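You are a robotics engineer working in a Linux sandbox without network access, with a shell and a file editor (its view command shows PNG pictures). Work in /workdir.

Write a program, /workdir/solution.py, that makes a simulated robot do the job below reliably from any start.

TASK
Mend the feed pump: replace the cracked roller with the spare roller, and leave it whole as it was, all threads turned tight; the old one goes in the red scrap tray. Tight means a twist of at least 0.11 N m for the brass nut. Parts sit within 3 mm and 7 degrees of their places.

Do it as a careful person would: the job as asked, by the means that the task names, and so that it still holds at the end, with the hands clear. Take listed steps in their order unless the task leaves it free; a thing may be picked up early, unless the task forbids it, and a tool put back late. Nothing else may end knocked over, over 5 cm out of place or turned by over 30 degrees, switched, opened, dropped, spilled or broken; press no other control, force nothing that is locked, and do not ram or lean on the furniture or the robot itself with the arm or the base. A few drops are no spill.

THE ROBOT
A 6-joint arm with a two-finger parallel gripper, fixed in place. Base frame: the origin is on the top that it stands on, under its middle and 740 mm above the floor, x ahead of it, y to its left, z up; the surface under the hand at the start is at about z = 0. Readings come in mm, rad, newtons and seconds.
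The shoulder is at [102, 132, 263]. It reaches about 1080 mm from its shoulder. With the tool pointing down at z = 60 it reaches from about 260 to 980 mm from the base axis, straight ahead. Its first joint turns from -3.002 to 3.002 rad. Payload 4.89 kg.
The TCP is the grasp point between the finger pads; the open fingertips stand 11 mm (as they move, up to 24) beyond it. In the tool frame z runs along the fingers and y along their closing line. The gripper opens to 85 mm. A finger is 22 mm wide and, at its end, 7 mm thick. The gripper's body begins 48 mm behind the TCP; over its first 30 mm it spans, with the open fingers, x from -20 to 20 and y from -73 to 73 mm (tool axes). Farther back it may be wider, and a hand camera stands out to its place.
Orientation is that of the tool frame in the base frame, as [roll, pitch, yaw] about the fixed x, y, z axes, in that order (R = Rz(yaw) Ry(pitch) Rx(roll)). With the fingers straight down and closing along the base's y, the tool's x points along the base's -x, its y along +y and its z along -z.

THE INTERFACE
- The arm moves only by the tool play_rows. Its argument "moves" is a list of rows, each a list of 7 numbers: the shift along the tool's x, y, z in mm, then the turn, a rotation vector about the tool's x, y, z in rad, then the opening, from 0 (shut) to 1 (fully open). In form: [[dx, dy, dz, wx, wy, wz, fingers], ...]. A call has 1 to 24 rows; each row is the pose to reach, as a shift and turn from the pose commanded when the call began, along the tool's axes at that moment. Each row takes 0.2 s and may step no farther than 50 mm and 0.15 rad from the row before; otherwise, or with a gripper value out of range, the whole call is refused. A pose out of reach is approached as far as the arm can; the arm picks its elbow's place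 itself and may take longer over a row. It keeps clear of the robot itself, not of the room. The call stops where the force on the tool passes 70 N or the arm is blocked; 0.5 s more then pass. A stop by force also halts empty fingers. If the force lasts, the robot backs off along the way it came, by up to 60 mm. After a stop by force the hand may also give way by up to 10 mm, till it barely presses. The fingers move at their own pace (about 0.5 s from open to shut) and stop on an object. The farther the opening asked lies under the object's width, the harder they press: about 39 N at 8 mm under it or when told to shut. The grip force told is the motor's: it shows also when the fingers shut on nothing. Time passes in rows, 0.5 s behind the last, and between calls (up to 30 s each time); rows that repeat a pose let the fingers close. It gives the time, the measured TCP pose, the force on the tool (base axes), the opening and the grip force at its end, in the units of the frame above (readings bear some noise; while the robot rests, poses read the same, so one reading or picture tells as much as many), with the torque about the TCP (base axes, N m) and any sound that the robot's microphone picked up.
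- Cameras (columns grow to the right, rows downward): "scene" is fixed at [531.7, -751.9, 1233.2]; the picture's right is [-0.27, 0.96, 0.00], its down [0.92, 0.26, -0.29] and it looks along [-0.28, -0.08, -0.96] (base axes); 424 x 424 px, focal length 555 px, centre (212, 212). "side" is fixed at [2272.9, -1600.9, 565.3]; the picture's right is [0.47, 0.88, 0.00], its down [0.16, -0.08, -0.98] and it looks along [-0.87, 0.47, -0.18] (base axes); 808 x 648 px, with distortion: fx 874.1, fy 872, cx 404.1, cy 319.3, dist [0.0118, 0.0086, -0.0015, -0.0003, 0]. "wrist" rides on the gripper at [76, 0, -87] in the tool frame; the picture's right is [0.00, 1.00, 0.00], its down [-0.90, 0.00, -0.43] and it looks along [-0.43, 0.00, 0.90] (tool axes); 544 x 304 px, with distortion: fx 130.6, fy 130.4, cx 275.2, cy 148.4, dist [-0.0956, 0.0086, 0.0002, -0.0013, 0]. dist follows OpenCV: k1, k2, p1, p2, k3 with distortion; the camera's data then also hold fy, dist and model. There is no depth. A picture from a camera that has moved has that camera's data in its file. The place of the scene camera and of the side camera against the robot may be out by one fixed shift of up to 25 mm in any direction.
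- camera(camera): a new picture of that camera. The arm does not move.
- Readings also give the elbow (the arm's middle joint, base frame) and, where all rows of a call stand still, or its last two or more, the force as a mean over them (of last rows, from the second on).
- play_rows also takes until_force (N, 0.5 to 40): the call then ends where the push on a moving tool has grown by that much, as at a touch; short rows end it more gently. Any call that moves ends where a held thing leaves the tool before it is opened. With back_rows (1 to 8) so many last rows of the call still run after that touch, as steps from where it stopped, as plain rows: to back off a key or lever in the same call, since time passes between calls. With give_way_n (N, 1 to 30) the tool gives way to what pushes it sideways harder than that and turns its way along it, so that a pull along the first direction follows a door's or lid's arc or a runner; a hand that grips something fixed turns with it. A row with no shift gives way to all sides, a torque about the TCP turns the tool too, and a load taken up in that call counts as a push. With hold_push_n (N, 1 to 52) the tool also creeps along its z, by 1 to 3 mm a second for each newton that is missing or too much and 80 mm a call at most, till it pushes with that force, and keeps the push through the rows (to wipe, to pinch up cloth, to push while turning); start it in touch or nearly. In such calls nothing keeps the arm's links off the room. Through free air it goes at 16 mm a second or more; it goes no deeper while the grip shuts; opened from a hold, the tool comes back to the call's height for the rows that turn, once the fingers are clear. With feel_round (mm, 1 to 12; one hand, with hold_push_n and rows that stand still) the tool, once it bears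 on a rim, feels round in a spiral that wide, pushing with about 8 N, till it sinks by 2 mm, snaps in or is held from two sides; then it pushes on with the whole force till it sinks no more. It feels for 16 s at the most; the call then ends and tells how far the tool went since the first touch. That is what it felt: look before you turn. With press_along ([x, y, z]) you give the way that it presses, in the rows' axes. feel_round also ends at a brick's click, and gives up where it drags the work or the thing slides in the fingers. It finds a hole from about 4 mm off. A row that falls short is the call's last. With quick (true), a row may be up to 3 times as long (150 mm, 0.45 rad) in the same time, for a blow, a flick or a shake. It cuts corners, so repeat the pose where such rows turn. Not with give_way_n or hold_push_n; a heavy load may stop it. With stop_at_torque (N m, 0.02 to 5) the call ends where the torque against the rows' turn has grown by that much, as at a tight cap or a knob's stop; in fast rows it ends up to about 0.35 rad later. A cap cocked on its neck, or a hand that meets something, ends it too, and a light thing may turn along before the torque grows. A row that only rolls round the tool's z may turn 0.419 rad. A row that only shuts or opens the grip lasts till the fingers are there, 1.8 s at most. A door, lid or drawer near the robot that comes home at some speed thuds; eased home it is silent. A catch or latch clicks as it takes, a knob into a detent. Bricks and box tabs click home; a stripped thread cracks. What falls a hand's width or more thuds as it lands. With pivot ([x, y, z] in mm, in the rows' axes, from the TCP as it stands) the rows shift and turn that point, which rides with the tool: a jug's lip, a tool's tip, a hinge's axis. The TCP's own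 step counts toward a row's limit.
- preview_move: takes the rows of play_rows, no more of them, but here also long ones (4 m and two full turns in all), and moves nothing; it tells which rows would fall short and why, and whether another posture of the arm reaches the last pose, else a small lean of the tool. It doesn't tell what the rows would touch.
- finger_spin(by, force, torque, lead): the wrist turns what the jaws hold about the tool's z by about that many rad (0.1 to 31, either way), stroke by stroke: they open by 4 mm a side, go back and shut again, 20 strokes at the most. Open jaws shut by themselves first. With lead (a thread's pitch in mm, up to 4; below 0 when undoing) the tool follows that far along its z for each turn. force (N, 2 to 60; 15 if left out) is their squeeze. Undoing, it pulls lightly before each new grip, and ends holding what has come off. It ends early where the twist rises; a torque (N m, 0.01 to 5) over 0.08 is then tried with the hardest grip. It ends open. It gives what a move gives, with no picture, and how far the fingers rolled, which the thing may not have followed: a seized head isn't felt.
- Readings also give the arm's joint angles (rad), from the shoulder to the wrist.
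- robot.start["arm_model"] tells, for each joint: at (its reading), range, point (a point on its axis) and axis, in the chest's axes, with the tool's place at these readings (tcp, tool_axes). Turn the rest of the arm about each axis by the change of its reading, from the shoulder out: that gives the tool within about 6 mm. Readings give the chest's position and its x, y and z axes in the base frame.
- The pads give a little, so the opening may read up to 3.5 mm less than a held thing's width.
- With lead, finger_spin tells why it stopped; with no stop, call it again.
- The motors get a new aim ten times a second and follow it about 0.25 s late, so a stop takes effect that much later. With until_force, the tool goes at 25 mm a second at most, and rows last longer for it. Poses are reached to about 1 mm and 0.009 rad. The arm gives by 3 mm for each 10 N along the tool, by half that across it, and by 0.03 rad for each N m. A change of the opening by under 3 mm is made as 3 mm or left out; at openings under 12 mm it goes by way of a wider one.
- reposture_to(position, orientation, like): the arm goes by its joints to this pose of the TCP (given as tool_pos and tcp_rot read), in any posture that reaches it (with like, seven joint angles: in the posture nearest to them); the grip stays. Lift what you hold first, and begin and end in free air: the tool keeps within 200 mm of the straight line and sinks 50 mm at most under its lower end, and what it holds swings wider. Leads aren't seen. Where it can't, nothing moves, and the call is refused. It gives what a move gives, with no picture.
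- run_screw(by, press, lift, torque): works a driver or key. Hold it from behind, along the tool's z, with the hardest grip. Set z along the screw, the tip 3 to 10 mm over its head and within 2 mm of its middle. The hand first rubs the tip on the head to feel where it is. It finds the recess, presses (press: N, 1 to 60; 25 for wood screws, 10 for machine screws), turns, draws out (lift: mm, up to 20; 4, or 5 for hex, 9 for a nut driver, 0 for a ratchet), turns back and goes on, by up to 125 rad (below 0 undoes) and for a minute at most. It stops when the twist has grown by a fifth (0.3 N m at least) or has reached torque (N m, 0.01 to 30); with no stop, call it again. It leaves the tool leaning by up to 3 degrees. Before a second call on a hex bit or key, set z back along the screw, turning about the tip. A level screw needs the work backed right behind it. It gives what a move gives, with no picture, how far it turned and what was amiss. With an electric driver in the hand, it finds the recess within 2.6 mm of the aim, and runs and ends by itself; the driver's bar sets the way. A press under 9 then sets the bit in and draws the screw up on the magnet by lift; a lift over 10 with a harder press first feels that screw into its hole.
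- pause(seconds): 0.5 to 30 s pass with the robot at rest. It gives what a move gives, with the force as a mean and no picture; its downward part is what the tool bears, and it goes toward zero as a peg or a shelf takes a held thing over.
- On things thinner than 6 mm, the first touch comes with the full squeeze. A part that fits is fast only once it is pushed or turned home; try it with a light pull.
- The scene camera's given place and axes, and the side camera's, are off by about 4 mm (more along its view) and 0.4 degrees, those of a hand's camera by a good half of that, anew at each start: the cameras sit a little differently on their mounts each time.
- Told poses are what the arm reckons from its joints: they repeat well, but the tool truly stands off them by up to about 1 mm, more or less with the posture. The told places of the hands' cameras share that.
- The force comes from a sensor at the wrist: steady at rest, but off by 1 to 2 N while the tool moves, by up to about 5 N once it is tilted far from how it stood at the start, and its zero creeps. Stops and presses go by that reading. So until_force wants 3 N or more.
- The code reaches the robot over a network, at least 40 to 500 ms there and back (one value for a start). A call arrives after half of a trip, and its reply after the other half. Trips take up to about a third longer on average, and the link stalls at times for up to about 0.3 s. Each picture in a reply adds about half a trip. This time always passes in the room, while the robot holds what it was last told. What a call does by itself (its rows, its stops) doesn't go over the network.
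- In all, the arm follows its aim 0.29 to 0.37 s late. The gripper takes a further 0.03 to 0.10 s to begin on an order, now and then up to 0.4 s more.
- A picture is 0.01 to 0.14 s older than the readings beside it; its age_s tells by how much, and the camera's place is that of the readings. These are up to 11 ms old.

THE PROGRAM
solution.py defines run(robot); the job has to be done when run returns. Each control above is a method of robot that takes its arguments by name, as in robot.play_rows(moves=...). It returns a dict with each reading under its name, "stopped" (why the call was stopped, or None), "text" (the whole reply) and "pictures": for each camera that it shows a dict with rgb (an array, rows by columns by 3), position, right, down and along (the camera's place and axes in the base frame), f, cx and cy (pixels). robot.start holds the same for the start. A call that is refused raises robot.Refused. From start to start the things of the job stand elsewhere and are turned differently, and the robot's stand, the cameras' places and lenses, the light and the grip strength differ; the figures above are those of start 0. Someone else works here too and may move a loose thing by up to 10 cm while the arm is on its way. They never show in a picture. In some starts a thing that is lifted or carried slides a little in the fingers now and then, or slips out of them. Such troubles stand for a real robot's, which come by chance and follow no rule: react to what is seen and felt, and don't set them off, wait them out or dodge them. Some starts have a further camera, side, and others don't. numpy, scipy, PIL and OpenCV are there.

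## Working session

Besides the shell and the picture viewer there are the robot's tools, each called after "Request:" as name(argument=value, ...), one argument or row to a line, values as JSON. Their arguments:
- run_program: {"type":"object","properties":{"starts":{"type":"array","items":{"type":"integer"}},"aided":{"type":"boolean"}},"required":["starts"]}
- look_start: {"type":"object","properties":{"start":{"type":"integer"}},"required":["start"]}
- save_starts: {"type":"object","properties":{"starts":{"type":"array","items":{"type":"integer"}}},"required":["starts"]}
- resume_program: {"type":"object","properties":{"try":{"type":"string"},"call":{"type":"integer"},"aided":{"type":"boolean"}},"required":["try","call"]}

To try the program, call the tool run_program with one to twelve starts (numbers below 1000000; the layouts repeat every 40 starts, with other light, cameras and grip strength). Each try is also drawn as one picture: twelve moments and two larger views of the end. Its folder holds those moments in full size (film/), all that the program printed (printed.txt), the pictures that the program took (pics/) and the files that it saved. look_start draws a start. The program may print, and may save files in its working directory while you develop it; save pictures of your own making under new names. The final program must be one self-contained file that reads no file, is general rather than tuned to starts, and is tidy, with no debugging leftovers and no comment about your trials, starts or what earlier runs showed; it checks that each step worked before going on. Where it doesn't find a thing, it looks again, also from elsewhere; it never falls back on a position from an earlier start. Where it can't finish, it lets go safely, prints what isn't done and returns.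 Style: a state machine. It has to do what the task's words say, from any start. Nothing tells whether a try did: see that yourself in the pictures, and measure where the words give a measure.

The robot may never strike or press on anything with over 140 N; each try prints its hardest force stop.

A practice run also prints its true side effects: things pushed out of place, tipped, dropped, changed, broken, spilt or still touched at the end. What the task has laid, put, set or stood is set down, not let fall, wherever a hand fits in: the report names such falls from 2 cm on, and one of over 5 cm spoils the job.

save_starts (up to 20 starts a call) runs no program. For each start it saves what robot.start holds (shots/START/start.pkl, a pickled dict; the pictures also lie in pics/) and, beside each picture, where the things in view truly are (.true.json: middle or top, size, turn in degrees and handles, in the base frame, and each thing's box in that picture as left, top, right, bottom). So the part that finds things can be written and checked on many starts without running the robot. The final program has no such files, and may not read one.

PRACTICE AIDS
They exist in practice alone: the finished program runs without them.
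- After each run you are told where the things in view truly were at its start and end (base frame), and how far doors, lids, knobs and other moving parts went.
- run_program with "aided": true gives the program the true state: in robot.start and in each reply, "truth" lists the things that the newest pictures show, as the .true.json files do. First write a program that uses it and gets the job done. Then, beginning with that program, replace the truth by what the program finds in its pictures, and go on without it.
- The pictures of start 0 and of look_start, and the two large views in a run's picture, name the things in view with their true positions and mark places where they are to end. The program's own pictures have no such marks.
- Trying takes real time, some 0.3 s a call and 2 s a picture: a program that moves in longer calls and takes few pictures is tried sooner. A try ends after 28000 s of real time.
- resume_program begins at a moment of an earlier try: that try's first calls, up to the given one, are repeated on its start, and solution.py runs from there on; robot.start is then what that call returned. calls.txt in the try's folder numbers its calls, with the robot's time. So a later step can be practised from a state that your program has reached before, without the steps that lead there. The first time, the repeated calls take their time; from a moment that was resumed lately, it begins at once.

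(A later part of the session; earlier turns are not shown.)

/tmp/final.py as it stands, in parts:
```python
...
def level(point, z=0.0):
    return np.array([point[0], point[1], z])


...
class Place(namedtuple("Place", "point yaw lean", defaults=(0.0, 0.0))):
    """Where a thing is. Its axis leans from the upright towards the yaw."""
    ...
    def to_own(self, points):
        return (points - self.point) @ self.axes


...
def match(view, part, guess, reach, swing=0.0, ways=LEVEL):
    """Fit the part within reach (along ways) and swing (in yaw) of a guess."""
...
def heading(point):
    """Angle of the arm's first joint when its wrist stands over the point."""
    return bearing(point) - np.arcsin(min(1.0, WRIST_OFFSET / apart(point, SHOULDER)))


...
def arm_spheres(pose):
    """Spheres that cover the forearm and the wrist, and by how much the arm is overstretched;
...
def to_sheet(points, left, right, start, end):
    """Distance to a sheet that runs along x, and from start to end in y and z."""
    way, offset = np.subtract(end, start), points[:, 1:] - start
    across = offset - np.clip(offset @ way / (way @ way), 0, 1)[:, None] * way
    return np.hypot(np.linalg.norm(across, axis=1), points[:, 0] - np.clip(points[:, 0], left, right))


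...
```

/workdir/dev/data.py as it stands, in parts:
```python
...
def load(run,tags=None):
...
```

```bash
cd /workdir && cat > /tmp/gap.py <<'E'
import sys,json,glob,re,numpy as np
exec(open('/tmp/final.py').read())
def poses(r):
    for x in open(f'/workdir/runs/{r}/trace.txt'):
        m=re.match(r'(\d+) \S+.* p(\[.*?\]) F(\[.*?\]).* J(\S+) T(\S+)',x)
        if m:
            p=np.array(eval(m.group(2))); yield int(m.group(1)),p,float(m.group(4)),float(m.group(5))
for r in sys.argv[1:]:
    s=int(r.split('start')[1]); T={x['name']:x for x in json.load(open(f'/workdir/shots/{s%40}/pics/000_scene.true.json'))['things']}
    F=Place(level(T['pump cover']['centre']),np.radians(T['pump cover']['yaw'])); out=[]
    for n,p,J,t in poses(r):
        if t>.06: continue
        a,_=arm_spheres(np.array([*p,heading(p)+np.pi-J,t*(t>.03)]))
        if a is None: continue
        own=F.to_own(a[:,:3]); d=np.minimum(to_sheet(own,-45,378,(100,0),(139,264)),to_sheet(own,-45,378,(139,264),(296,0)))-41
        out.append((round(d.min()),n,int(d.argmin()),F.to_own(p).round().astype(int).tolist()))
    print(r,F.point.round()[:2],sorted(out)[:6])
E
python3 /tmp/gap.py 025_start15 025_start18 028_start15 025_start13 025_start20 025_start26 | cut -c1-330; for r in runs/019_*; do python3 /tmp/gap.py $(basename $r) | cut -c1-90; done
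```

```text
025_start15 [ 710. -185.] [(13, 318, 14, [123, -55, 34]), (14, 165, 22, [259, -20, 37]), (14, 317, 14, [123, -55, 35]), (15, 164, 22, [260, -21, 37]), (19, 163, 22, [260, -20, 47]), (23, 319, 16, [123, -54, 53])]
025_start18 [ 165. -760.] [(9, 259, 22, [141, -28, 35]), (9, 260, 22, [141, -29, 34]), (14, 261, 22, [141, -27, 51]), (19, 258, 22, [141, -27, 59]), (19, 267, 11, [258, -22, 39]), (19, 268, 11, [258, -22, 39])]
028_start15 [ 710. -185.] [(17, 365, 16, [112, -48, 54]), (18, 419, 13, [117, -72, 26]), (18, 420, 13, [117, -72, 26]), (21, 406, 13, [138, -73, 26]), (21, 407, 13, [138, -73, 26]), (22, 465, 13, [143, -75, 26])]
025_start13 [ 165. -760.] [(17, 162, 11, [258, -25, 37]), (17, 163, 11, [258, -25, 37]), (23, 252, 22, [-109, -26, 31]), (23, 253, 22, [-109, -26, 31]), (25, 165, 10, [258, -63, 58]), (26, 161, 11, [257, -24, 48])]
025_start20 [ 215. -760.] [(12, 246, 11, [259, -23, 38]), (12, 247, 11, [259, -23, 38]), (18, 245, 11, [259, -22, 46]), (20, 254, 22, [172, -29, 56]), (20, 256, 22, [172, -29, 56]), (25, 201, 9, [158, -87, 56])]
025_start26 [ 165. -760.] [(17, 225, 11, [260, -23, 37]), (17, 226, 11, [260, -23, 37]), (25, 224, 22, [260, -23, 48]), (27, 228, 10, [259, -61, 59]), (30, 223, 22, [260, -23, 58]), (38, 227, 22, [259, -24, 69])]
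019_start1001 [ 654. -421.] [(29, 188, 11, [158, -59, 33]), (29, 189, 11, [158, -59, 33]),
019_start1003 [760. 165.] [(22, 154, 22, [259, -20, 37]), (22, 155, 22, [259, -20, 37]), (
019_start1005 [ 165. -760.] [(27, 155, 10, [260, -61, 59]), (37, 148, 11, [267, -42, 68]),
019_start1025 [ 165. -760.] [(27, 156, 10, [258, -61, 59]), (33, 169, 22, [-99, -44, 30]),
019_start1027 [ 165. -760.] [(20, 162, 22, [-108, -22, 30]), (20, 163, 22, [-108, -22, 30]
019_start1029 [ 619. -456.] [(30, 130, 12, [155, -59, 34]), (30, 131, 12, [155, -59, 34]),
019_start1031 [ 583. -491.] [(27, 127, 12, [157, -59, 34]), (27, 128, 12, [157, -59, 34]),
019_start1032 [ 619. -456.] [(30, 128, 22, [124, -44, 53]), (30, 131, 12, [159, -58, 34]),
019_start1034 [ 165. -760.] [(27, 175, 10, [257, -61, 59]), (38, 168, 11, [268, -44, 70]),
019_start1036 [ 165. -760.] [(27, 159, 10, [258, -61, 60]), (35, 164, 12, [132, -57, 55]),
019_start1037 [760. 165.] [(35, 161, 8, [261, -95, 59]), (35, 194, 22, [124, -48, 53]), (3
019_start1039 [ 165. -760.] [(26, 157, 10, [259, -63, 59]), (39, 150, 11, [262, -45, 70]),
```

```bash
cd /workdir; ls dev; cat dev/build.sh; wc -l dev/p1.py dev/p2.py dev/p3.py; cat dev/p1.py
```

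```text
bak1
build.sh
cam.py
col.py
d.py
data.py
drop.py
dropcover.py
e1.py
e2.py
e3.py
e4.py
e5.py
e6.py
ev.py
hooks.py
k.py
lib.py
logged.py
m.py
mkresume.py
mont.py
motion.py
p1.py
p2.py
p3.py
pv.py
r.py
sim.py
slips.py
t.py
v1.py
v2.py
v3.py
vision.py
xcover.py
cd /workdir
cat dev/p1.py dev/p2.py dev/p3.py > /tmp/final.py
if [ "$1" = final ]; then cp /tmp/final.py solution.py; else cat /tmp/final.py dev/logged.py dev/hooks.py $2 > solution.py; fi
python3 -m py_compile solution.py; python3 -m pyflakes /tmp/final.py 2>/dev/null; wc -l /tmp/final.py
  408 dev/p1.py
  491 dev/p2.py
  490 dev/p3.py
 1389 total
"""Mend the feed pump: swap its cracked roller for the spare one.

The job is a state machine (Job). Parts are found in the wrist camera's pictures by fitting
their outlines, every way of the arm is checked against a model of the bench, and every contact
is made under a force limit. Lengths are in mm, angles in rad, forces in N, in the base frame.
"""
import contextlib
import itertools
from collections import namedtuple
from enum import Enum

import cv2
import numpy as np
from scipy.optimize import least_squares
from scipy.spatial.transform import Rotation

UP = np.array([0.0, 0.0, 1.0])
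QUARTER = np.pi / 2


class Trouble(Exception):
    """A step did not work out."""


class NoRoom(Trouble):
    """No pose or way is free for the arm, or it does not reach that far."""


def wrap(angle, period=2 * np.pi):
    return (angle + period / 2) % period - period / 2


def ramp(value, low, high):
    return np.clip((value - low) / (high - low), 0, 1)


def about_z(angle):
    c, s = np.cos(angle), np.sin(angle)
    return np.array([[c, -s, 0], [s, c, 0], [0, 0, 1]])


def about_y(angle):
    c, s = np.cos(angle), np.sin(angle)
    return np.array([[c, 0, s], [0, 1, 0], [-s, 0, c]])


def level(point, z=0.0):
    return np.array([point[0], point[1], z])


def apart(a, b):
    return np.hypot(a[0] - b[0], a[1] - b[1])


def circle(count):
    angle = np.linspace(0, 2 * np.pi, count, endpoint=False)
    return np.column_stack([np.cos(angle), np.sin(angle), 0 * angle])


class Place(namedtuple("Place", "point yaw lean", defaults=(0.0, 0.0))):
    """Where a thing is. Its axis leans from the upright towards the yaw."""

    @property
    def axes(self):
        return about_z(self.yaw) @ about_y(self.lean)

    def end_towards(self, way):
        """This place or the one with the ends swapped, whichever has its axis nearer to a way."""
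        return self if self.axes[:, 2] @ way >= 0 else Place(self.point, self.yaw + np.pi, np.pi - self.lean)

    def to_base(self, points):
        return self.point + np.asarray(points, float) @ self.axes.T

    def to_own(self, points):
        return (points - self.point) @ self.axes


# ---------------------------------------------------------------------------- the pump's parts

class Drum(namedtuple("Drum", "x y low high radius hole")):
    clear = property(lambda self: self.hole == self.radius)


class Part(namedtuple("Part", "name colour drums symmetry leans seat tips opening")):
    """A part is located by the middle of its first drum, by which it is gripped: seat is that
    point's height in the pump, and the fingertips go down to tips above it. The shape repeats
    after a turn by symmetry (0: it is round). leans are the ways in which it lies after a fall."""

    spread = property(lambda self: max(np.hypot(drum.x, drum.y) + drum.radius for drum in self.drums))

    def colour_seen(self, lean):
        """Of the fallen cover, the thin rim shows as well as the knob."""
        return "black with lines" if lean and self.drums[-1].clear else self.colour

    def rest(self, lean=0.0):
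        """Height of the middle over a floor on which the part bears."""
        return max((np.hypot(drum.x, drum.y) + drum.radius) * abs(np.sin(lean)) - z * np.cos(lean)
                   for drum in self.drums for z in (drum.low, drum.high))

    def footprint(self, place):
        """Standing drums (x, y, radius, top) that cover the part at a place."""
        sin, cos = abs(np.sin(place.lean)), abs(np.cos(place.lean))
        for x, y, low, high, radius, _ in self.drums:
            middle, half = place.to_base([x, y, (low + high) / 2]), (high - low) / 2
            yield middle[0], middle[1], np.hypot(radius, half * sin), middle[2] + radius * sin + half * cos


THIRD = 2 * np.pi / 3
PINS = np.array([about_z(k * THIRD) @ [0, -23, 0] for k in range(3)])
ROLLER, KNOB, SHELL = Drum(0, 0, -10, 10, 9, 4.2), Drum(0, 0, -7.5, 7.5, 12, 0), Drum(0, 0, -78.5, -7.5, 50, 50)
RINGS = tuple(Drum(x, y, -8, -1, 7.5, 3.5) for x, y, _ in PINS)

COVER = Part("cover", "black", (KNOB, SHELL), 0, (0.62, QUARTER, 2.72, np.pi), 133.5, -4, 42)
NUT = Part("brass nut", "brass", (Drum(0, 0, -6.5, 6.5, 11, 3.2),), 0, (QUARTER,), 110.5, -4.3, 32)
RETAINER = Part("retainer", "orange", (Drum(0, 0, -8, 8, 11, 3.5), *RINGS), THIRD, (np.pi,), 95, 1.5, 32)
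CRACKED = Part("cracked roller", "brown", (ROLLER,), 0, (QUARTER,), 77, -1, 29)
SPARE = Part("spare roller", "white", (ROLLER,), 0, (QUARTER,), 77, -4, 29)

BODY_HALF, BODY_TOP = np.array([65.0, 60.0]), 54.0
HEAD_RADIUS, ROTOR_TOP, PIN_TOP, STUD_TOP = 44.0, 67.0, 94.0, 114.0
THREAD, PITCH = 8.0, 1.0
# What stands up from the body, as (x, y, radius, top): rotor, stud, pins and the tube's track.
HEAD = ((0, 0, HEAD_RADIUS, ROTOR_TOP), (0, 0, 11, STUD_TOP + 3), *((x, y, 9, PIN_TOP) for x, y, _ in PINS),
        *((x, y, 7, 88) for x, y, _ in 38 * circle(20)[:11]))
TRAY_HALF, TRAY_TOP, TRAY_FLOOR = np.array([46.5, 39.5]), 22.0, 4.0


def rollers_on(pins):
    """The sound rollers on these pins of the rotor, as one shape to look for."""
    drums = tuple(ROLLER._replace(x=PINS[k, 0], y=PINS[k, 1]) for k in pins)
    return SPARE._replace(name="rotor", symmetry=2 * np.pi, drums=drums)


def outline(part, place, eye):
    """Edge points, their tangents and surface points that the eye sees, from the part's middle.
    A clear drum shows only its dark rim, and only when it has fallen over."""
    eye, radial = place.to_own(eye), circle(28)
    along = np.cross(UP, radial)
    edges, tangents, surface = [], [], []
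    for drum in part.drums:
        centre = np.array([drum.x, drum.y, 0.0])
        rim = centre + drum.radius * radial
        facing = ((eye - rim) * radial).sum(1) > 0
        if drum.clear:
            seen = (facing | (eye[2] < drum.low)) & bool(place.lean)
            edges += [centre + (drum.radius + 1) * radial[seen] + drum.low * UP] * 2
            tangents += [along[seen]] * 2
            surface.append(rim[seen] + (drum.low + 1) * UP)
            continue
        for z, cap_seen in ((drum.high, eye[2] > drum.high), (drum.low, eye[2] < drum.low)):
            edges.append(rim[facing | cap_seen] + z * UP)
            tangents.append(along[facing | cap_seen])
            if cap_seen:
                surface.append(centre + (drum.radius + drum.hole) / 2 * radial[::2] + z * UP)
            if cap_seen and drum.hole:
                edges.append(centre + drum.hole * radial[::2] + z * UP)
                tangents.append(along[::2])
        flanks = facing != np.roll(facing, 1)
        for z in np.linspace(drum.low, drum.high, 7)[1:-1]:
            edges.append(rim[flanks] + z * UP)
            tangents.append(np.tile(UP, (flanks.sum(), 1)))
            if place.lean == QUARTER:
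                surface.append(rim[np.roll(facing, 3) & np.roll(facing, -3)][::2] + z * UP)
    edges, tangents, surface = np.vstack(edges), np.vstack(tangents), np.vstack(surface)
    seen, back = in_sight(part, edges, eye), place.axes.T
    return edges[seen] @ back, tangents[seen] @ back, surface[in_sight(part, surface, eye)] @ back


def in_sight(part, points, eye):
    """Which points no other drum of the part hides."""
    sight = (eye - points) / np.linalg.norm(eye - points, axis=1)[:, None]
    x, y, z = np.moveaxis(points + np.arange(0, 30, 2.0)[:, None, None] * sight, -1, 0)
    hidden = np.zeros(len(points), bool)
    for drum in (drum for drum in part.drums if not drum.clear):
        away = np.hypot(x - drum.x, y - drum.y) - drum.radius
        hidden |= (away[0] > 0.5) & ((away < -0.5) & (drum.low < z) & (z < drum.high)).any(0)
    return ~hidden


# ---------------------------------------------------------------------------- pictures

MAT_TINT = np.array([-0.20, 0.14])  # log(red / green) and log(blue / green) of the mat
NO_CORRECTION = np.zeros(6)


class Camera:
    """Where a picture was taken from; mount (a shift and a turn) corrects the told place."""

    def __init__(self, picture, mount):
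        told = np.column_stack([picture["right"], picture["down"], picture["along"]])
        self.axes = told @ Rotation.from_rotvec(mount[3:]).as_matrix()
        self.eye = picture["position"] + told @ mount[:3]
        self.focal = np.array([picture["f"], picture.get("fy", picture["f"])])
        self.centre = np.array([picture["cx"], picture["cy"]])
        self.distortion = picture.get("dist", np.zeros(5))

    def project(self, points):
        x, y, z = np.moveaxis((points - self.eye) @ self.axes, -1, 0)
        z = np.maximum(z, 0.2 * np.hypot(x, y) + 1e-6)
        x, y = x / z, y / z
        k1, k2, p1, p2, k3 = self.distortion
        r2 = x * x + y * y
        gain = 1 + r2 * (k1 + r2 * (k2 + r2 * k3))
        bent = [x * gain + 2 * p1 * x * y + p2 * (r2 + 2 * x * x),
                y * gain + p1 * (r2 + 2 * y * y) + 2 * p2 * x * y]
        return np.stack(bent, -1) * self.focal + self.centre

    def normals(self, points, tangents):
        step = self.project(points + 0.1 * tangents) - self.project(points)
        return step[:, ::-1] * [1, -1] / (np.linalg.norm(step, axis=1)[:, None] + 1e-9)


def lookup(image, pixels):
    rows = pixels.reshape(-1, pixels.shape[-2], 2).astype(np.float32)
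    return cv2.remap(image, rows, None, cv2.INTER_LINEAR).reshape(pixels.shape[:-1] + image.shape[2:])


class View(Camera):
    """A picture with its edges, and its colours balanced against the mat. Where the mat's tint
    in this camera is not yet known, the room as a whole is first taken for grey."""

    ZOOM = 2

    def __init__(self, picture, mount=NO_CORRECTION, mat_tint=None):
        super().__init__(picture, mount)
        self.picture = picture
        rgb = cv2.GaussianBlur(picture["rgb"].astype(np.float32), (0, 0), 0.6)
        logs = np.log(rgb + 6)
        tint, light = logs[..., ::2] - logs[..., 1:2], logs.mean(2)
        mat_light = np.percentile(light, 80)
        if mat_tint is None:
            mat_tint = np.median(tint, axis=(0, 1)) + MAT_TINT
        for spread in (0.16, 0.08, 0.06):
            mat = (np.linalg.norm(tint - mat_tint, axis=2) < spread) & (light > np.median(light))
            if mat.sum() > 200:
                mat_tint, mat_light = np.median(tint[mat], axis=0), np.median(light[mat])
        self.mat_tint = mat_tint
        self.tint, self.light = tint - mat_tint + MAT_TINT, light - mat_light
        fine = cv2.resize(rgb, None, fx=self.ZOOM, fy=self.ZOOM, interpolation=cv2.INTER_CUBIC)
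        du, dv = (cv2.Scharr(fine, -1, *order) * self.ZOOM / 32 for order in ((1, 0), (0, 1)))
        self.slopes = np.dstack([(du * du - dv * dv).mean(2), 2 * (du * dv).mean(2)])

    def likeness(self, colour):
        """For each pixel, from 0 to 1, how well it has this colour."""
        red, blue = self.tint[..., 0], self.tint[..., 1]
        strength, hue = np.hypot(red, blue), np.degrees(np.arctan2(blue, red))

        def hued(middle, width, least):
            return ramp(abs(wrap(hue - middle, 360)), width, width / 2) * ramp(strength, least / 2, least)

        def black():
            return ramp(strength, 0.22, 0.1) * ramp(self.light, -0.35, -0.7)

        def thin_dark():
            return ramp(cv2.morphologyEx(self.light, cv2.MORPH_BLACKHAT, np.ones((7, 7))), 0.06, 0.2)

        return {
            "mat": lambda: hued(140, 36, 0.16),
            "teal": lambda: hued(183, 30, 0.14) * ramp(self.light, 0.0, -0.15),
            "red": lambda: hued(0, 26, 0.6),
            "brass": lambda: hued(-75, 22, 0.45),
            "orange": lambda: hued(-41, 28, 0.36),
            "brown": lambda: hued(-45, 34, 0.24),
            "white": lambda: ramp(strength, 0.22, 0.1) * ramp(self.light, -0.9, 0.2),
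            "black": black,
            "black with lines": lambda: np.maximum(black(), thin_dark()),
        }[colour]().astype(np.float32)

    def colour_at(self, colour, points):
        return lookup(self.likeness(colour), self.project(points))

    def edge(self, pixels, normals):
        """Strength of the edges that run across the normals."""
        slopes = lookup(self.slopes, (pixels + 0.5) * self.ZOOM - 0.5)
        u, v = normals[:, 0], normals[:, 1]
        return np.sqrt(np.maximum(slopes[..., 0] * (u * u - v * v) + slopes[..., 1] * 2 * u * v, 0))


# ---------------------------------------------------------------------------- finding things

LEVEL, PLUMB = np.eye(3)[:2], np.eye(3)[2:]


class Sighting(namedtuple("Sighting", "part place edge colour")):
    """A fitted place, and how far the picture bears out the outline and the colour there."""

    score = property(lambda self: self.edge * self.colour)

    @property
    def sure(self):
        """The bench has other dark things, so more is asked of the cover."""
        if self.part is COVER and not (self.score > 0.2 if self.place.lean else self.colour > 0.87):
            return False
        return self.edge > 0.16 and self.score > 0.12


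def match(view, part, guess, reach, swing=0.0, ways=LEVEL):
    """Fit the part within reach (along ways) and swing (in yaw) of a guess."""
    likeness = view.likeness(part.colour_seen(guess.lean))
    steps = np.arange(-reach, reach + 0.5)
    points = guess.point + np.array(list(itertools.product(steps, repeat=len(ways))))[:, None] @ ways
    trials = []
    for yaw in guess.yaw + np.linspace(-swing, swing, 2 * int(np.ceil(swing * max(part.spread, 20) / 2)) + 1):
        edges, tangents, surface = outline(part, guess._replace(yaw=yaw), view.eye)
        strength = view.edge(view.project(points + edges), view.normals(guess.point + edges, tangents))
        score = (strength / (strength + 6)).mean(1)
        score += 0.5 * lookup(likeness, view.project(points + surface)).mean(1)
        trials.append((score.max(), guess._replace(point=points[score.argmax(), 0], yaw=yaw)))
    place, edge = refine(view, part, max(trials, key=lambda trial: trial[0])[1], ways, swing > 0)
    surface = place.point + outline(part, place, view.eye)[2]
    return Sighting(part, place, edge, lookup(likeness, view.project(surface)).mean())


def refine(view, part, place, ways, turning):
    """Draw the part's outline onto the nearest edges; also tells how much of it they bear out."""
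    span, lever = np.linspace(-1.5, 1.5, 31), 20.0
    for _ in range(4):
        edges, tangents, _ = outline(part, place, view.eye)
        points = place.point + edges
        pixels, normals = view.project(points), view.normals(points, tangents)
        profile = view.edge(pixels + span[:, None, None] * normals, normals)
        miss, strength = span[profile.argmax(0)], profile.max(0)
        weight = strength / (strength + 8) * (abs(miss) < span[-1]) / (1 + (miss / 0.6) ** 2)
        motions = [*ways, np.cross(UP, edges) / lever * turning]
        effect = np.array([((view.project(points + m) - pixels) * normals).sum(1) for m in motions])
        step = np.linalg.solve(effect * weight @ effect.T + 0.05 * np.eye(len(effect)), effect * weight @ miss)
        place = place._replace(point=place.point + step[:-1] @ ways, yaw=place.yaw + step[-1] / lever)
    return place, weight.mean()


def match_loose(view, part, point, floor, reach):
    """Fit a part that bears on a floor, turned in any way, upright or as it may have fallen.
    On the pump the cover can only stand, and its knob must be blacker than the rotor below it."""
    def fit(lean):
        z = floor + part.rest(lean)
        guess = Place(view.eye + (point - view.eye) * (z - view.eye[2]) / (point[2] - view.eye[2]), 0.0, lean)
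        return match(view, part, guess, reach, np.pi if lean % np.pi else part.symmetry / 2)

    if part is COVER and floor >= BODY_TOP:
        seen = fit(0.0)
        return seen if seen.colour > 0.95 else seen._replace(colour=0.0)
    bias = 1.1 if part is COVER else 0.9
    return max(map(fit, (0.0, *part.leans)), key=lambda seen: (seen.sure, seen.score * bias ** bool(seen.place.lean)))


def grid(frame, half, z, step):
    """Points of a level plane round a place, as the rows and columns of a map."""
    x, y = np.meshgrid(*(np.arange(-size, size + step / 2, step) for size in half))
    return Place(level(frame.point, z), frame.yaw).to_base(np.dstack([x, y, 0 * x]))


def mean_within(image, radius):
    size = 2 * int(round(radius)) + 1
    disc = cv2.getStructuringElement(cv2.MORPH_ELLIPSE, (size, size)).astype(np.float32)
    return cv2.filter2D(image, -1, disc / disc.sum())


def peaks(score, points, distance, least):
    """Score and point wherever a map's score is the highest within a distance; best first."""
    top = (score >= cv2.dilate(score, np.ones((distance, distance)))) & (score > least)
    return sorted(zip(score[top], points[top]), key=lambda peak: -peak[0])


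def blobs(view, colour, points, radius, ring):
    """For each point of a map, how well a disc stands out in the colour from a ring (radii in cells)."""
    disc, size = mean_within(view.colour_at(colour, points), radius), int(ring)
    rim = cv2.circle(np.zeros((2 * size + 1, 2 * size + 1), np.uint8), (size, size), size, 1)
    return disc - (cv2.dilate(disc, rim) + cv2.filter2D(disc, -1, rim / rim.sum())) / 2


def spot_pump(view):
    """Rough places of a teal body with mat round it, anywhere ahead of the robot; best first."""
    points = grid(Place(np.array([550.0, 0, 0])), (500, 1000), BODY_TOP, 5)
    score = blobs(view, "teal", points, 16, 34) * mean_within(view.colour_at("mat", points), 34)
    return [point for _, point in peaks(score, points, 41, 0.02)]


def fit_pump(view, guess):
    """The place of the pump's teal top near a guess, or None."""
    sizes, trials = [tuple(2 * (BODY_HALF + rim).astype(int) + 1) for rim in (0, 8)], []
    for yaw in guess.yaw + np.arange(-0.7, 0.7, 0.015):
        points = grid(guess._replace(yaw=yaw), BODY_HALF + 30, BODY_TOP, 1)
        teal = view.colour_at("teal", points)
        inside, with_rim = (cv2.boxFilter(teal, -1, size, normalize=False, borderType=cv2.BORDER_CONSTANT)
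                            for size in sizes)
        score = (2 * inside - with_rim) / np.prod(sizes[0])
        trials.append((score.max(), Place(level(points.reshape(-1, 3)[score.argmax()]), yaw)))
    score, place = max(trials, key=lambda trial: trial[0])
    return place if score > 0.12 else None


def spot_tray(view, near, reach):
    points = grid(Place(near), (reach, reach), (TRAY_TOP + TRAY_FLOOR) / 2, 2)
    for _, point in peaks(blobs(view, "red", points, 24, 52), points, 41, 0.25):
        return level(point)
    raise Trouble("the scrap tray is not to be seen")


def solve_mount(sightings, height):
    """The wrist camera's mount from pictures of one point of known height: (picture, pixel, point)."""
    def misses(values):
        mount, point = values[:6], values[6:]
        seen = [(Camera(picture, mount).project(point) - pixel) / 0.25 for picture, pixel, _ in sightings]
        return np.concatenate([*seen, mount[:3] / 3.0, mount[3:] / 0.006, [(point[2] - height) / 0.6]])

    start = np.append(NO_CORRECTION, np.mean([point for _, _, point in sightings], axis=0))
    result = least_squares(misses, start, loss="soft_l1", x_scale="jac")
    return result.x[:6], 0.25 * np.median(abs(result.fun[:2 * len(sightings)]))
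```

```bash
cd /workdir; cat dev/p2.py
```

```text
# ---------------------------------------------------------------------------- the arm

SHOULDER = np.array([60.0, 0.0, 263.0])
UPPER_ARM, FOREARM, WRIST_OFFSET, STRETCH = 425.0, 392.0, 133.7, 806.0
FULL_OPENING, TIP, CAMERA_SIDE, WRIST_ROLL = 85.0, 24.0, 76.0, 2.8

TURNS = sorted(np.linspace(-np.pi, np.pi, 24, endpoint=False), key=abs)


def axes(yaw, tilt):
    """The tool's axes. The yaw points to the camera's side; a tilt swings the fingers that way."""
    return about_z(yaw) @ np.diag([1, -1, -1]) @ about_y(tilt)


def bearing(point):
    return np.arctan2(point[1] - SHOULDER[1], point[0] - SHOULDER[0])


def heading(point):
    """Angle of the arm's first joint when its wrist stands over the point."""
    return bearing(point) - np.arcsin(min(1.0, WRIST_OFFSET / apart(point, SHOULDER)))


def tool_pose(point, yaw, tilt=0.0):
    """A pose (x, y, z, yaw, tilt) whose yaw is counted from the middle of the wrist's range."""
    middle = heading(point) + np.pi
    return np.array([*point, middle + wrap(yaw - middle), tilt])


def raised(pose, by):
    return pose + [0, 0, by, 0, 0]


def at_height(pose, z):
    return raised(pose, z - pose[2])


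def drawn_back(pose, by):
    return pose - np.append(by * axes(*pose[3:])[:, 2], [0, 0])


def line(start, end, step):
    count = max(np.linalg.norm(end[:3] - start[:3]) / step, np.linalg.norm(end[3:] - start[3:]) / 0.12, 1)
    return list(np.linspace(start, end, int(np.ceil(count)) + 1)[1:])


def hand_spheres(pose, opening):
    """Spheres (x, y, z, radius) that cover the camera, the gripper and its fingers."""
    spheres = [[CAMERA_SIDE, 0, -95, 24], [50, 0, -105, 20], [0, 0, -65, 22]]
    for side in (-1, 1):
        spheres += [[x, side * (opening / 2 + 4), z, 6] for x in (-6, 6) for z in (18, 6, -6)]
        spheres += [[0, side * (opening / 2 + 14), -22, 17], [0, side * (opening / 4 + 36), -42, 19],
                    [0, side * 52, -64, 22]]
    spheres = np.array(spheres, float)
    return np.column_stack([pose[:3] + spheres[:, :3] @ axes(*pose[3:]).T, spheres[:, 3]])


def arm_spheres(pose):
    """Spheres that cover the forearm and the wrist, and by how much the arm is overstretched;
    None where it cannot take the pose at all."""
    camera_side, _, fingers = axes(*pose[3:]).T
    hand = pose[:3] - 242 * fingers
    side = about_z(heading(hand))[:, 1]
    link = np.cross(side, fingers) / np.linalg.norm(np.cross(side, fingers))
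    wrist, shoulder = hand + 100 * link, SHOULDER + (WRIST_OFFSET - 127) * side
    knuckle = wrist - 127 * side
    span = np.linalg.norm(knuckle - shoulder)
    if not 250 < span < STRETCH + 24 or link @ camera_side < np.cos(WRIST_ROLL + 0.1):
        return None, 0
    way, along = (knuckle - shoulder) / span, min((span ** 2 + UPPER_ARM ** 2 - FOREARM ** 2) / (2 * span), UPPER_ARM)
    elbow = shoulder + along * way + np.sqrt(UPPER_ARM ** 2 - along ** 2) * np.cross(way, side)
    limbs = ((elbow, knuckle, 16), (knuckle - 20 * side, wrist + 20 * side, 6),
             (wrist + 20 * link, hand, 5), (hand, pose[:3] - 85 * fingers, 7))
    centres = np.vstack([np.linspace(*limb) for limb in limbs])
    return np.column_stack([centres, np.full(len(centres), 41.0)]), max(span - STRETCH, 0)


class Arm:
    """Turns poses in the base frame into the robot's relative rows."""

    def __init__(self, robot):
        self.robot, self.reading = robot, robot.start
        self.opening = min(self.width, FULL_OPENING)
        self.unloaded, self.heard = 0.0, ""
        self.adopt_reading()

    position = property(lambda self: np.array(self.reading["tool_pos"], float))
    rotation = property(lambda self: Rotation.from_euler("xyz", self.reading["tcp_rot"]).as_matrix())
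    width = property(lambda self: self.reading["width"])
    roll = property(lambda self: self.reading["joint angles"][-1])
    push = property(lambda self: self.reading.get("mean force", self.reading["force"])[2] - self.unloaded)

    def adopt_reading(self):
        """Take the measured pose for the commanded one."""
        side, fingers = np.cross(UP, self.rotation[:, 1]), self.rotation[:, 2]
        self.pose = tool_pose(self.position, np.arctan2(side[1], side[0]), np.arctan2(fingers @ side, -fingers[2]))
        self.aim = self.position, self.rotation

    def aim_at(self, pose):
        self.pose, self.aim = pose, (pose[:3], axes(*pose[3:]))

    def send(self, rows, **options):
        """Play rows; tells why the robot stopped early, or None."""
        moves = [[*map(float, row), self.opening / FULL_OPENING] for row in rows]
        self.reading = self.robot.play_rows(moves=moves, **options)
        self.heard += self.reading.get("heard", "")
        return self.reading["stopped"]

    def follow(self, poses, **options):
        for first in range(0, len(poses), 24):
            batch, (origin, tool) = poses[first:first + 24], self.aim
            rows = [[*(pose[:3] - origin) @ tool, *Rotation.from_matrix(tool.T @ axes(*pose[3:])).as_rotvec()]
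                    for pose in batch]
            stopped = self.send(rows, **options)
            if stopped:
                self.adopt_reading()
                return stopped
            self.aim_at(batch[-1])
        return None

    def move(self, goal, step=40.0):
        """Go straight through free air."""
        for _ in range(2):
            stopped = self.follow(line(self.pose, goal, step))
            if stopped:
                raise Trouble(f"the arm stopped on its way ({stopped})")
            if np.linalg.norm(self.position - goal[:3]) < 5:
                return
            self.adopt_reading()
            if np.linalg.norm(self.reading["force"]) > 8:
                raise Trouble("the hand met something on its way")
        raise NoRoom("the arm fell short of its goal")

    def retreat(self, by):
        """Draw the fingers back, as far as the arm reaches."""
        with contextlib.suppress(NoRoom):
            self.move(drawn_back(self.pose, by), 12)

    def align(self, goal):
        """Come down onto a pose, always the same way round, until the joints' play is cancelled."""
        across = np.append(about_z(heading(goal)) @ [0, 3.0, 0], [0.02, 0])
        path = [raised(goal + across, 8), raised(goal, 8), raised(goal, 8), raised(goal, 4), goal, goal]
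        for _ in range(4):
            stopped = self.follow(line(self.pose, path[0], 30) + path[1:])
            if stopped:
                raise Trouble(f"the arm stopped on its way ({stopped})")
            lean = Rotation.from_matrix(axes(*goal[3:]).T @ self.rotation).magnitude()
            if apart(self.position, goal) < 0.5 and lean < 0.008:
                break
            self.adopt_reading()
        self.unloaded += self.push

    def lower(self, goal, force, step=2.0):
        """Go down to a pose; tells whether something was touched before that."""
        start = self.pose
        stopped = self.follow(line(start, goal, step), until_force=force)
        if stopped and "force" not in stopped:
            raise Trouble(f"the arm stopped on its way down ({stopped})")
        if stopped:
            self.aim_at(start + (goal - start) * (self.position[2] - start[2]) / (goal[2] - start[2]))
        return bool(stopped)

    def press(self, force):
        """Push down with a force for a while."""
        self.send([[0] * 6] * 15, hold_push_n=force)
        self.adopt_reading()

    def drag(self, by, force):
        """Push down while the leaning hand backs off along the floor."""
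        back = np.append(level(drawn_back(self.pose, 1) - self.pose), [0, 0])
        self.follow(line(self.pose, self.pose + by * back / np.linalg.norm(back), 2),
                    hold_push_n=force, press_along=(-UP @ self.rotation).tolist())
        self.adopt_reading()

    def tug(self):
        """Whether what the fingers hold is fast."""
        pose = self.pose
        self.follow([raised(pose, 5)] * 4)
        fast = self.push < -2
        self.follow([pose] * 3)
        return fast

    def grip(self, opening):
        self.opening = opening
        self.send([[0] * 6] * 2)
        return self.width

    def roll_to(self, roll, pitch=0.0, **options):
        """Roll the wrist (up: clockwise from above), following a thread of this pitch."""
        before, angle = self.roll, roll - self.roll
        stroke = np.array([0, 0, angle * pitch / (2 * np.pi), 0, 0, angle])
        rows = list(np.linspace(0, stroke, int(abs(angle) / 0.4) + 2)[1:])
        stopped = self.send(rows + rows[-1:], **options)
        done = stroke * (np.clip((self.roll - before) / angle, 0, 1) if stopped else 1)
        self.aim_at(self.pose - [0, 0, done[2], done[5], 0])
        return stopped

    def tighten(self, torque):
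        """Spin a nut down; tells whether it stood still under the torque."""
        self.reading = self.robot.finger_spin(by=8, force=25, torque=torque, lead=PITCH)
        self.opening = self.width
        self.adopt_reading()
        return "torque" in (self.reading["stopped"] or "") and abs(self.reading["fingers rolled"]) < 0.6


# ---------------------------------------------------------------------------- the bench

class Grasp(namedtuple("Grasp", "part width offset axes tilt lean")):
    """How a part sits in the hand (its middle and its axes, told in the tool's axes), the hand's
    tilt for setting it down, and the lean in which it then comes to rest."""

    lean_held = property(lambda self: np.arccos(np.clip(axes(0, self.tilt)[2] @ self.axes[:, 2], -1, 1)))

    def pose(self, point, yaw):
        """The pose, with this yaw of the tool, that sets the part's middle down at a point."""
        return tool_pose(point - axes(yaw, self.tilt) @ self.offset, yaw, self.tilt)

    def place(self, pose):
        tool = axes(*pose[3:])
        across = tool @ self.axes[:, 1]
        return Place(pose[:3] + tool @ self.offset, np.arctan2(-across[0], across[1]), self.lean)

    def spheres(self, pose):
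        rim, body = (self.part.spread - 9) * circle(12), self.part.drums[-1]
        low = min(body.low + 9, 0)
        rims = np.vstack([rim + z * UP for z in (low, max(low, body.high - 9))])
        return np.column_stack([pose[:3] + (self.offset + rims @ self.axes.T) @ axes(*pose[3:]).T, np.full(24, 9.0)])


def grasp_of(part, place, yaw, tilt=0.0):
    """A grasp of the part at its place, and the pose in which it is made. Upside down, the cover
    is taken by its rim and the retainer by a ring."""
    tool, width = axes(yaw, tilt), 2 * part.drums[0].radius
    own = tool.T @ place.axes
    if place.lean > QUARTER and part is not NUT:
        width, handle = (3, [0, SHELL.radius - 1, SHELL.low + 10]) if part is COVER else (15, PINS[0] - 4.5 * UP)
        offset = [0, 0, TIP - 4] - own @ handle
    elif place.lean == QUARTER and part is not COVER:
        offset = np.array([0, 0, TIP - 2])
    else:
        top = tool.T @ place.end_towards(UP).axes[:, 2] if part is NUT else own[:, 2]
        offset = [0, 0, TIP - 10] - (part.tips + abs(top) @ [11, 0, 10]) * top
    return Grasp(part, width, offset, own, tilt, place.lean), tool_pose(place.point - tool @ offset, yaw, tilt)


def handholds(part, place):
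    """The places that look alike for a fallen part, each with the hand's yaw for gripping it."""
    if part in (COVER, NUT):
        turns = TURNS if place.lean == np.pi else [0]
    else:
        turns = [0, THIRD, -THIRD] if part is RETAINER else [0, np.pi]
    return [(place._replace(yaw=place.yaw + turn), place.yaw + turn - QUARTER * (part is RETAINER)) for turn in turns]


def righting_grasps(part, place):
    """The hand takes a fallen part leaning one way and sets it down leaning the other way, so that
    it tips upright. Overturned, the cover and the nut first tip onto their sides."""
    low, high = (-0.6, 0.7) if place.lean == np.pi else (-0.5, 0.6)
    lean, swing = QUARTER if part is not RETAINER and place.lean > QUARTER else 0.0, min(place.lean, high - low)
    swings = (0, low, low + swing), (np.pi, high, high - swing)
    for (same, yaw), (turn, first, last) in itertools.product(handholds(part, place), swings):
        grasp, pose = grasp_of(part, same, yaw + turn, first)
        yield grasp._replace(tilt=last, lean=lean), pose


def moving_grasps(part, place):
    """Grasps that carry a fallen part as it lies."""
    tilts = (0,) if part is COVER else (0, 0.25, -0.25, 0.45, -0.45)
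    turns = (0, np.pi) if part in (COVER, RETAINER) else (0, QUARTER)
    for tilt, turn, (same, yaw) in itertools.product(tilts, turns, handholds(part, place)):
        yield grasp_of(part, same, yaw + turn, tilt)


def to_box(points, low, high):
    return np.linalg.norm(np.maximum(np.maximum(low - points, points - high), 0), axis=1)


def to_drums(points, drums):
    """Distance to the nearest of some standing drums (x, y, radius, top)."""
    x, y, radius, top = np.reshape(drums, (-1, 4)).T[..., None]
    beside, above = apart(points.T, (x, y)) - radius, points[:, 2] - top
    return np.hypot(np.maximum(beside, 0), np.maximum(above, 0)).min(0, initial=np.inf)


def to_sheet(points, left, right, start, end):
    """Distance to a sheet that runs along x, and from start to end in y and z."""
    way, offset = np.subtract(end, start), points[:, 1:] - start
    across = offset - np.clip(offset @ way / (way @ way), 0, 1)[:, None] * way
    return np.hypot(np.linalg.norm(across, axis=1), points[:, 0] - np.clip(points[:, 0], left, right))


class Bench:
    """What stands in the arm's way. The frame has the pump at its origin, the scrap tray
    towards x and the standing cards towards y."""

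    ROOMY = 12.0

    def __init__(self, pump):
        self.frame = self.pump = pump
        self.tray, self.card_foot = pump.point, 0.0  # both are measured from high above
        self.fitted, self.loose = {COVER, NUT, RETAINER, CRACKED}, {}

    facing = property(lambda self: self.frame.yaw + QUARTER)

    def measure_card(self, view):
        """The pump's card hides the mat from its foot on."""
        strip = grid(Place(self.frame.to_base([-230, 25, 0]), self.frame.yaw), (100, 45), 0, 1)
        self.card_foot = (np.median(view.colour_at("mat", strip), axis=1) > 0.4).sum() - 20.0

    def past_tray(self, points):
        """How far points lie outside the tray's walls, as seen from above."""
        return (abs((points - self.tray) @ self.frame.axes)[..., :2] - TRAY_HALF).max(-1)

    def floor(self, point):
        """Height of what a loose part rests on there."""
        if apart(point, self.pump.point) < HEAD_RADIUS - 8:
            return ROTOR_TOP
        if (abs(self.pump.to_own(point)[:2]) < BODY_HALF).all():
            return BODY_TOP
        return TRAY_FLOOR if self.past_tray(point) < 0 else 0.0

    def distance(self, points, ignore=None):
        """How far the points are from the cards, the wall, the pump, the tray and the loose parts."""
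        own, at_pump, foot = self.frame.to_own(points), self.pump.to_own(points), self.card_foot
        drums = [drum for part, place in self.loose.items() if part is not ignore for drum in part.footprint(place)]
        if COVER in self.fitted:
            drums.append((*self.pump.point[:2], COVER.spread, COVER.seat + 8))
        return np.min([to_sheet(own, -520, -60, (foot - 4, 0), (foot + 148, 264)),
                       to_sheet(own, -520, -60, (foot + 148, 264), (foot + 170, 264)),
                       to_sheet(own, -45, 378, (100, 0), (139, 264)),
                       to_sheet(own, -45, 378, (139, 264), (296, 0)),
                       to_box(own, [435, -70, 0], [700, 300, 265]),
                       own[:, 0] + 525,
                       to_box(at_pump, [*-BODY_HALF, 0], [*BODY_HALF, BODY_TOP]),
                       to_box(at_pump, [-50, -76, 0], [50, 0, 42]),
                       np.hypot(self.past_tray(points), np.maximum(points[:, 2] - TRAY_TOP, 0)),
                       to_drums(at_pump, HEAD), to_drums(points, drums)], axis=0)

    def gaps(self, poses, opening, grasp=None, ignore=None):
        """For each pose, the least gap between the bench and the robot with what it holds.
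        The arm's shape is known less well than the hand's, so its gaps count half."""
        def gap(pose):
            arm, overstretch = arm_spheres(pose)
            if arm is None:
                return -100.0
            spheres = np.vstack([arm, hand_spheres(pose, opening)] + ([grasp.spheres(pose)] if grasp else []))
            if (spheres[:, 2] - spheres[:, 3]).min() < -4:
                return -100.0
            each = self.distance(spheres[:, :3], ignore) - spheres[:, 3]
            return min(each[:len(arm)].min() / 2, each[len(arm):].min(), -overstretch or np.inf)

        return np.array([gap(pose) for pose in poses])

    def best(self, options, room):
        """The first option that is roomy, else the roomiest one that is free at all."""
        tried = [(0.0, None)]
        for option in options:
            tried.append((room(option), option))
            if tried[-1][0] >= self.ROOMY:
                break
        choice = max(tried, key=lambda trial: trial[0])[1]
        if choice is None:
            raise NoRoom("there is no room for the arm")
        return choice

    def route(self, start, goal, opening, grasp):
        """Corners of a free way: up, across and down. What is held stays as low as it can."""
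        def ends(pose):
            return [pose] + [at_height(pose, z) for z in (70, 120, 185, 240, 300, 340) if z > pose[2] + 10]

        def upright(pose):
            x = self.frame.to_own(pose[:3])[0]
            return np.append(self.frame.to_base([x, -70, pose[2]]), [pose[3], 0])

        def crossings(a, b):
            """Straight, round the front of the pump, with the hand's turn first or last, or by a step.
            A leaning hand may also stand up and go along the middle of the mat."""
            x, y, _ = self.frame.to_own((a + b)[:3] / 2)
            front = np.append(self.frame.to_base([x, min(y, -130), max(a[2], b[2])]), (a + b)[3:] / 2)
            steps = line(a, b, 25)[:-1] if grasp and abs(a[2] - b[2]) > 30 else []
            yield from ([], [front], [np.append(a[:3], b[3:])], [np.append(b[:3], a[3:])])
            yield from ([at_height(pose, a[2]), at_height(pose, b[2])] for pose in steps)
            if max(abs(a[4]), abs(b[4])) > 0.1:
                yield [upright(a), upright(b)]

        def effort(corners):
            points = np.array(corners)[:, :3]
            heights = (points[1:, 2] + points[:-1, 2]) / 2 - min(start[2], goal[2])
            return np.linalg.norm(np.diff(points, axis=0), axis=1) @ (1 + heights / 25 * bool(grasp)) + len(points)

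        def room(corners):
            """Near its ends a way may be as tight as they are."""
            poses = np.array([pose for a, b in zip(corners, corners[1:]) for pose in line(a, b, 16)])
            near = [gap + 0.3 * np.linalg.norm((poses - end)[:, :3], axis=1) for end, gap in zip((start, goal), tight)]
            allowance = np.clip(self.ROOMY + 1 - np.minimum(*near), 0, 25)
            return (self.gaps(poses, opening, grasp) + allowance).min()

        tight = self.gaps([start, goal], opening, grasp)
        ways = [[start, a, *via, b, goal] for a in ends(start) for b in ends(goal) for via in crossings(a, b)]
        way = self.best(sorted(ways, key=effort), room)
        return [b for a, b in zip(way, way[1:]) if b is not a]

    def viewpoint(self, point, height, opening, grasp):
        """A pose from which the wrist camera looks as straight down on a point as may be. For a
        point far from the robot the hand turns aside, so as not to hide it."""
        def pose(aside, turn, rise):
            eye, yaw = point + about_z(self.facing) @ [aside, 0, height + rise], self.facing + turn
            return tool_pose(eye - about_z(yaw) @ [CAMERA_SIDE, 0, 0], yaw)

        stands = [(0, 0), (36, 0), (CAMERA_SIDE, 0), *itertools.product((50, 100, 150, 220), (1.6, -1.6))]
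        poses = [pose(*stand, rise) for stand in stands for rise in (0, 40, 100)]
        return self.best(poses, lambda pose: self.gaps([pose], opening, grasp)[0])

    def room_to_take(self, part, pose):
        poses = [raised(pose, 20), *(drawn_back(pose, by) for by in (0, 25, 52))]
        return self.gaps(poses, part.opening, ignore=part).min() + 4

    def room_to_return(self, part, place):
        """The room for taking a part up again, though it may have settled a little askew."""
        if not place.lean:
            return self.room_to_take(part, grasp_of(part, place, self.facing)[1])
        askew = [righting_grasps(part, place._replace(yaw=place.yaw + error)) for error in (-0.1, 0.1)]
        return min(max(self.room_to_take(part, pose) for _, pose in grasps) for grasps in askew)

    def plan_grasp(self, part, place):
        """A grasp of a loose part, and its pose: upright and square to the bench if possible.
        A fallen part is moved as it lies only where there is little room to right it."""
        def room(option):
            return min(self.room_to_take(part, option[1]), 6 if option[0].lean == place.lean > 0 else np.inf)

        if place.lean:
            return self.best([*righting_grasps(part, place), *moving_grasps(part, place)], room)
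        usual = self.facing + (wrap(place.yaw - self.pump.yaw, part.symmetry) if part.symmetry else 0)
        leaning = [(turn, side * tilt) for tilt in (0.2, 0.35, 0.5, 0.65) for turn in TURNS for side in (1, -1)]
        options = [(turn, 0) for turn in TURNS] + leaning
        return self.best((grasp_of(part, place, usual + turn, tilt) for turn, tilt in options), room)

    def plan_parking(self, grasp, near):
        """A pose that puts the held part on the mat, near a point and well away from the rest."""
        part = grasp.part
        others = [(place.point, other.spread + 40 * (COVER in (part, other))) for other, place in self.loose.items()]
        others += [(self.tray, TRAY_HALF[0] + 40 * (part is COVER)), (self.pump.point, 85)]

        def drawback(point):
            crowding = sum(max(0, size + part.spread + 45 - apart(point, other)) for other, size in others)
            astray = abs(apart(point, self.pump.point) - 300) if part is COVER else apart(point, near)
            return 5 * crowding + astray + 1.5 * apart(point, SHOULDER)

        def room(pose):
            """The hand also has to get away, and to come back for the part."""
            gap = self.gaps([pose, raised(pose, 45), raised(pose, 130)], part.opening, grasp).min()
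            if gap <= 0:
                return gap
            return min(gap, self.room_to_take(part, pose), self.room_to_return(part, grasp.place(pose)) - 4)

        spots = grid(Place(self.frame.to_base([0, -120, 0]), self.frame.yaw), (320, 80), part.rest(grasp.lean_held), 20)
        spots = sorted(spots.reshape(-1, 3), key=drawback)[:150]
        turns = TURNS if grasp.tilt or grasp.lean else (0,)
        return self.best((grasp.pose(spot, self.facing + turn) for spot in spots for turn in turns), room)

    def plan_scrapping(self, grasp):
        """A pose that puts the held part in the tray; the hand may lean away from the cards."""
        spot = self.tray + about_z(self.frame.yaw) @ [-10, -14, TRAY_FLOOR + grasp.part.rest()]
        poses = [grasp._replace(tilt=tilt).pose(spot, self.facing) for tilt in np.arange(0, 0.36, 0.05)]
        return self.best(poses, lambda pose: self.gaps([pose], grasp.part.opening)[0] + 4)

    def likely_spots(self, view, part, hand):
        """Where on the mat, in the tray or on the pump the picture shows the part's colour; best first."""
        def free(point):
            x, y, _ = self.frame.to_own(point)
            sight = np.linspace(point, view.eye, 40)[2:-4]
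            past_hand = np.linalg.norm(sight[:, None] - hand[2:, :3], axis=2) > hand[2:, 3]
            known = any(apart(point, place.point) < other.spread + 6 for other, place in self.loose.items())
            return (y < (self.card_foot + 15 if x < -60 else 95) and not known and past_hand.all()
                    and self.distance(sight).min() > 0)

        knob, found = part.drums[0], []
        radii = knob.radius / 2, (part.spread + knob.radius) / 2 + 3
        for lean in (0, *part.leans):
            height = part.rest(lean) + knob.high / 2
            mat = grid(Place(self.frame.to_base([0, -130, 0]), self.frame.yaw), (480, 230), height, 2)
            ground = mean_within(view.colour_at("mat", mat) + view.colour_at("red", mat), 14)
            for points, weight in ((mat, ground), (grid(self.pump, BODY_HALF, BODY_TOP + 6 + height, 2), 0.6)):
                found += peaks(blobs(view, part.colour, points, *radii) * weight, points, 15, 0.05)
        spots = []
        for _, point in sorted(found, key=lambda peak: -peak[0]):
            if all(apart(point, other) > 6 for other in spots) and free(point):
                spots.append(point)
        return spots
```

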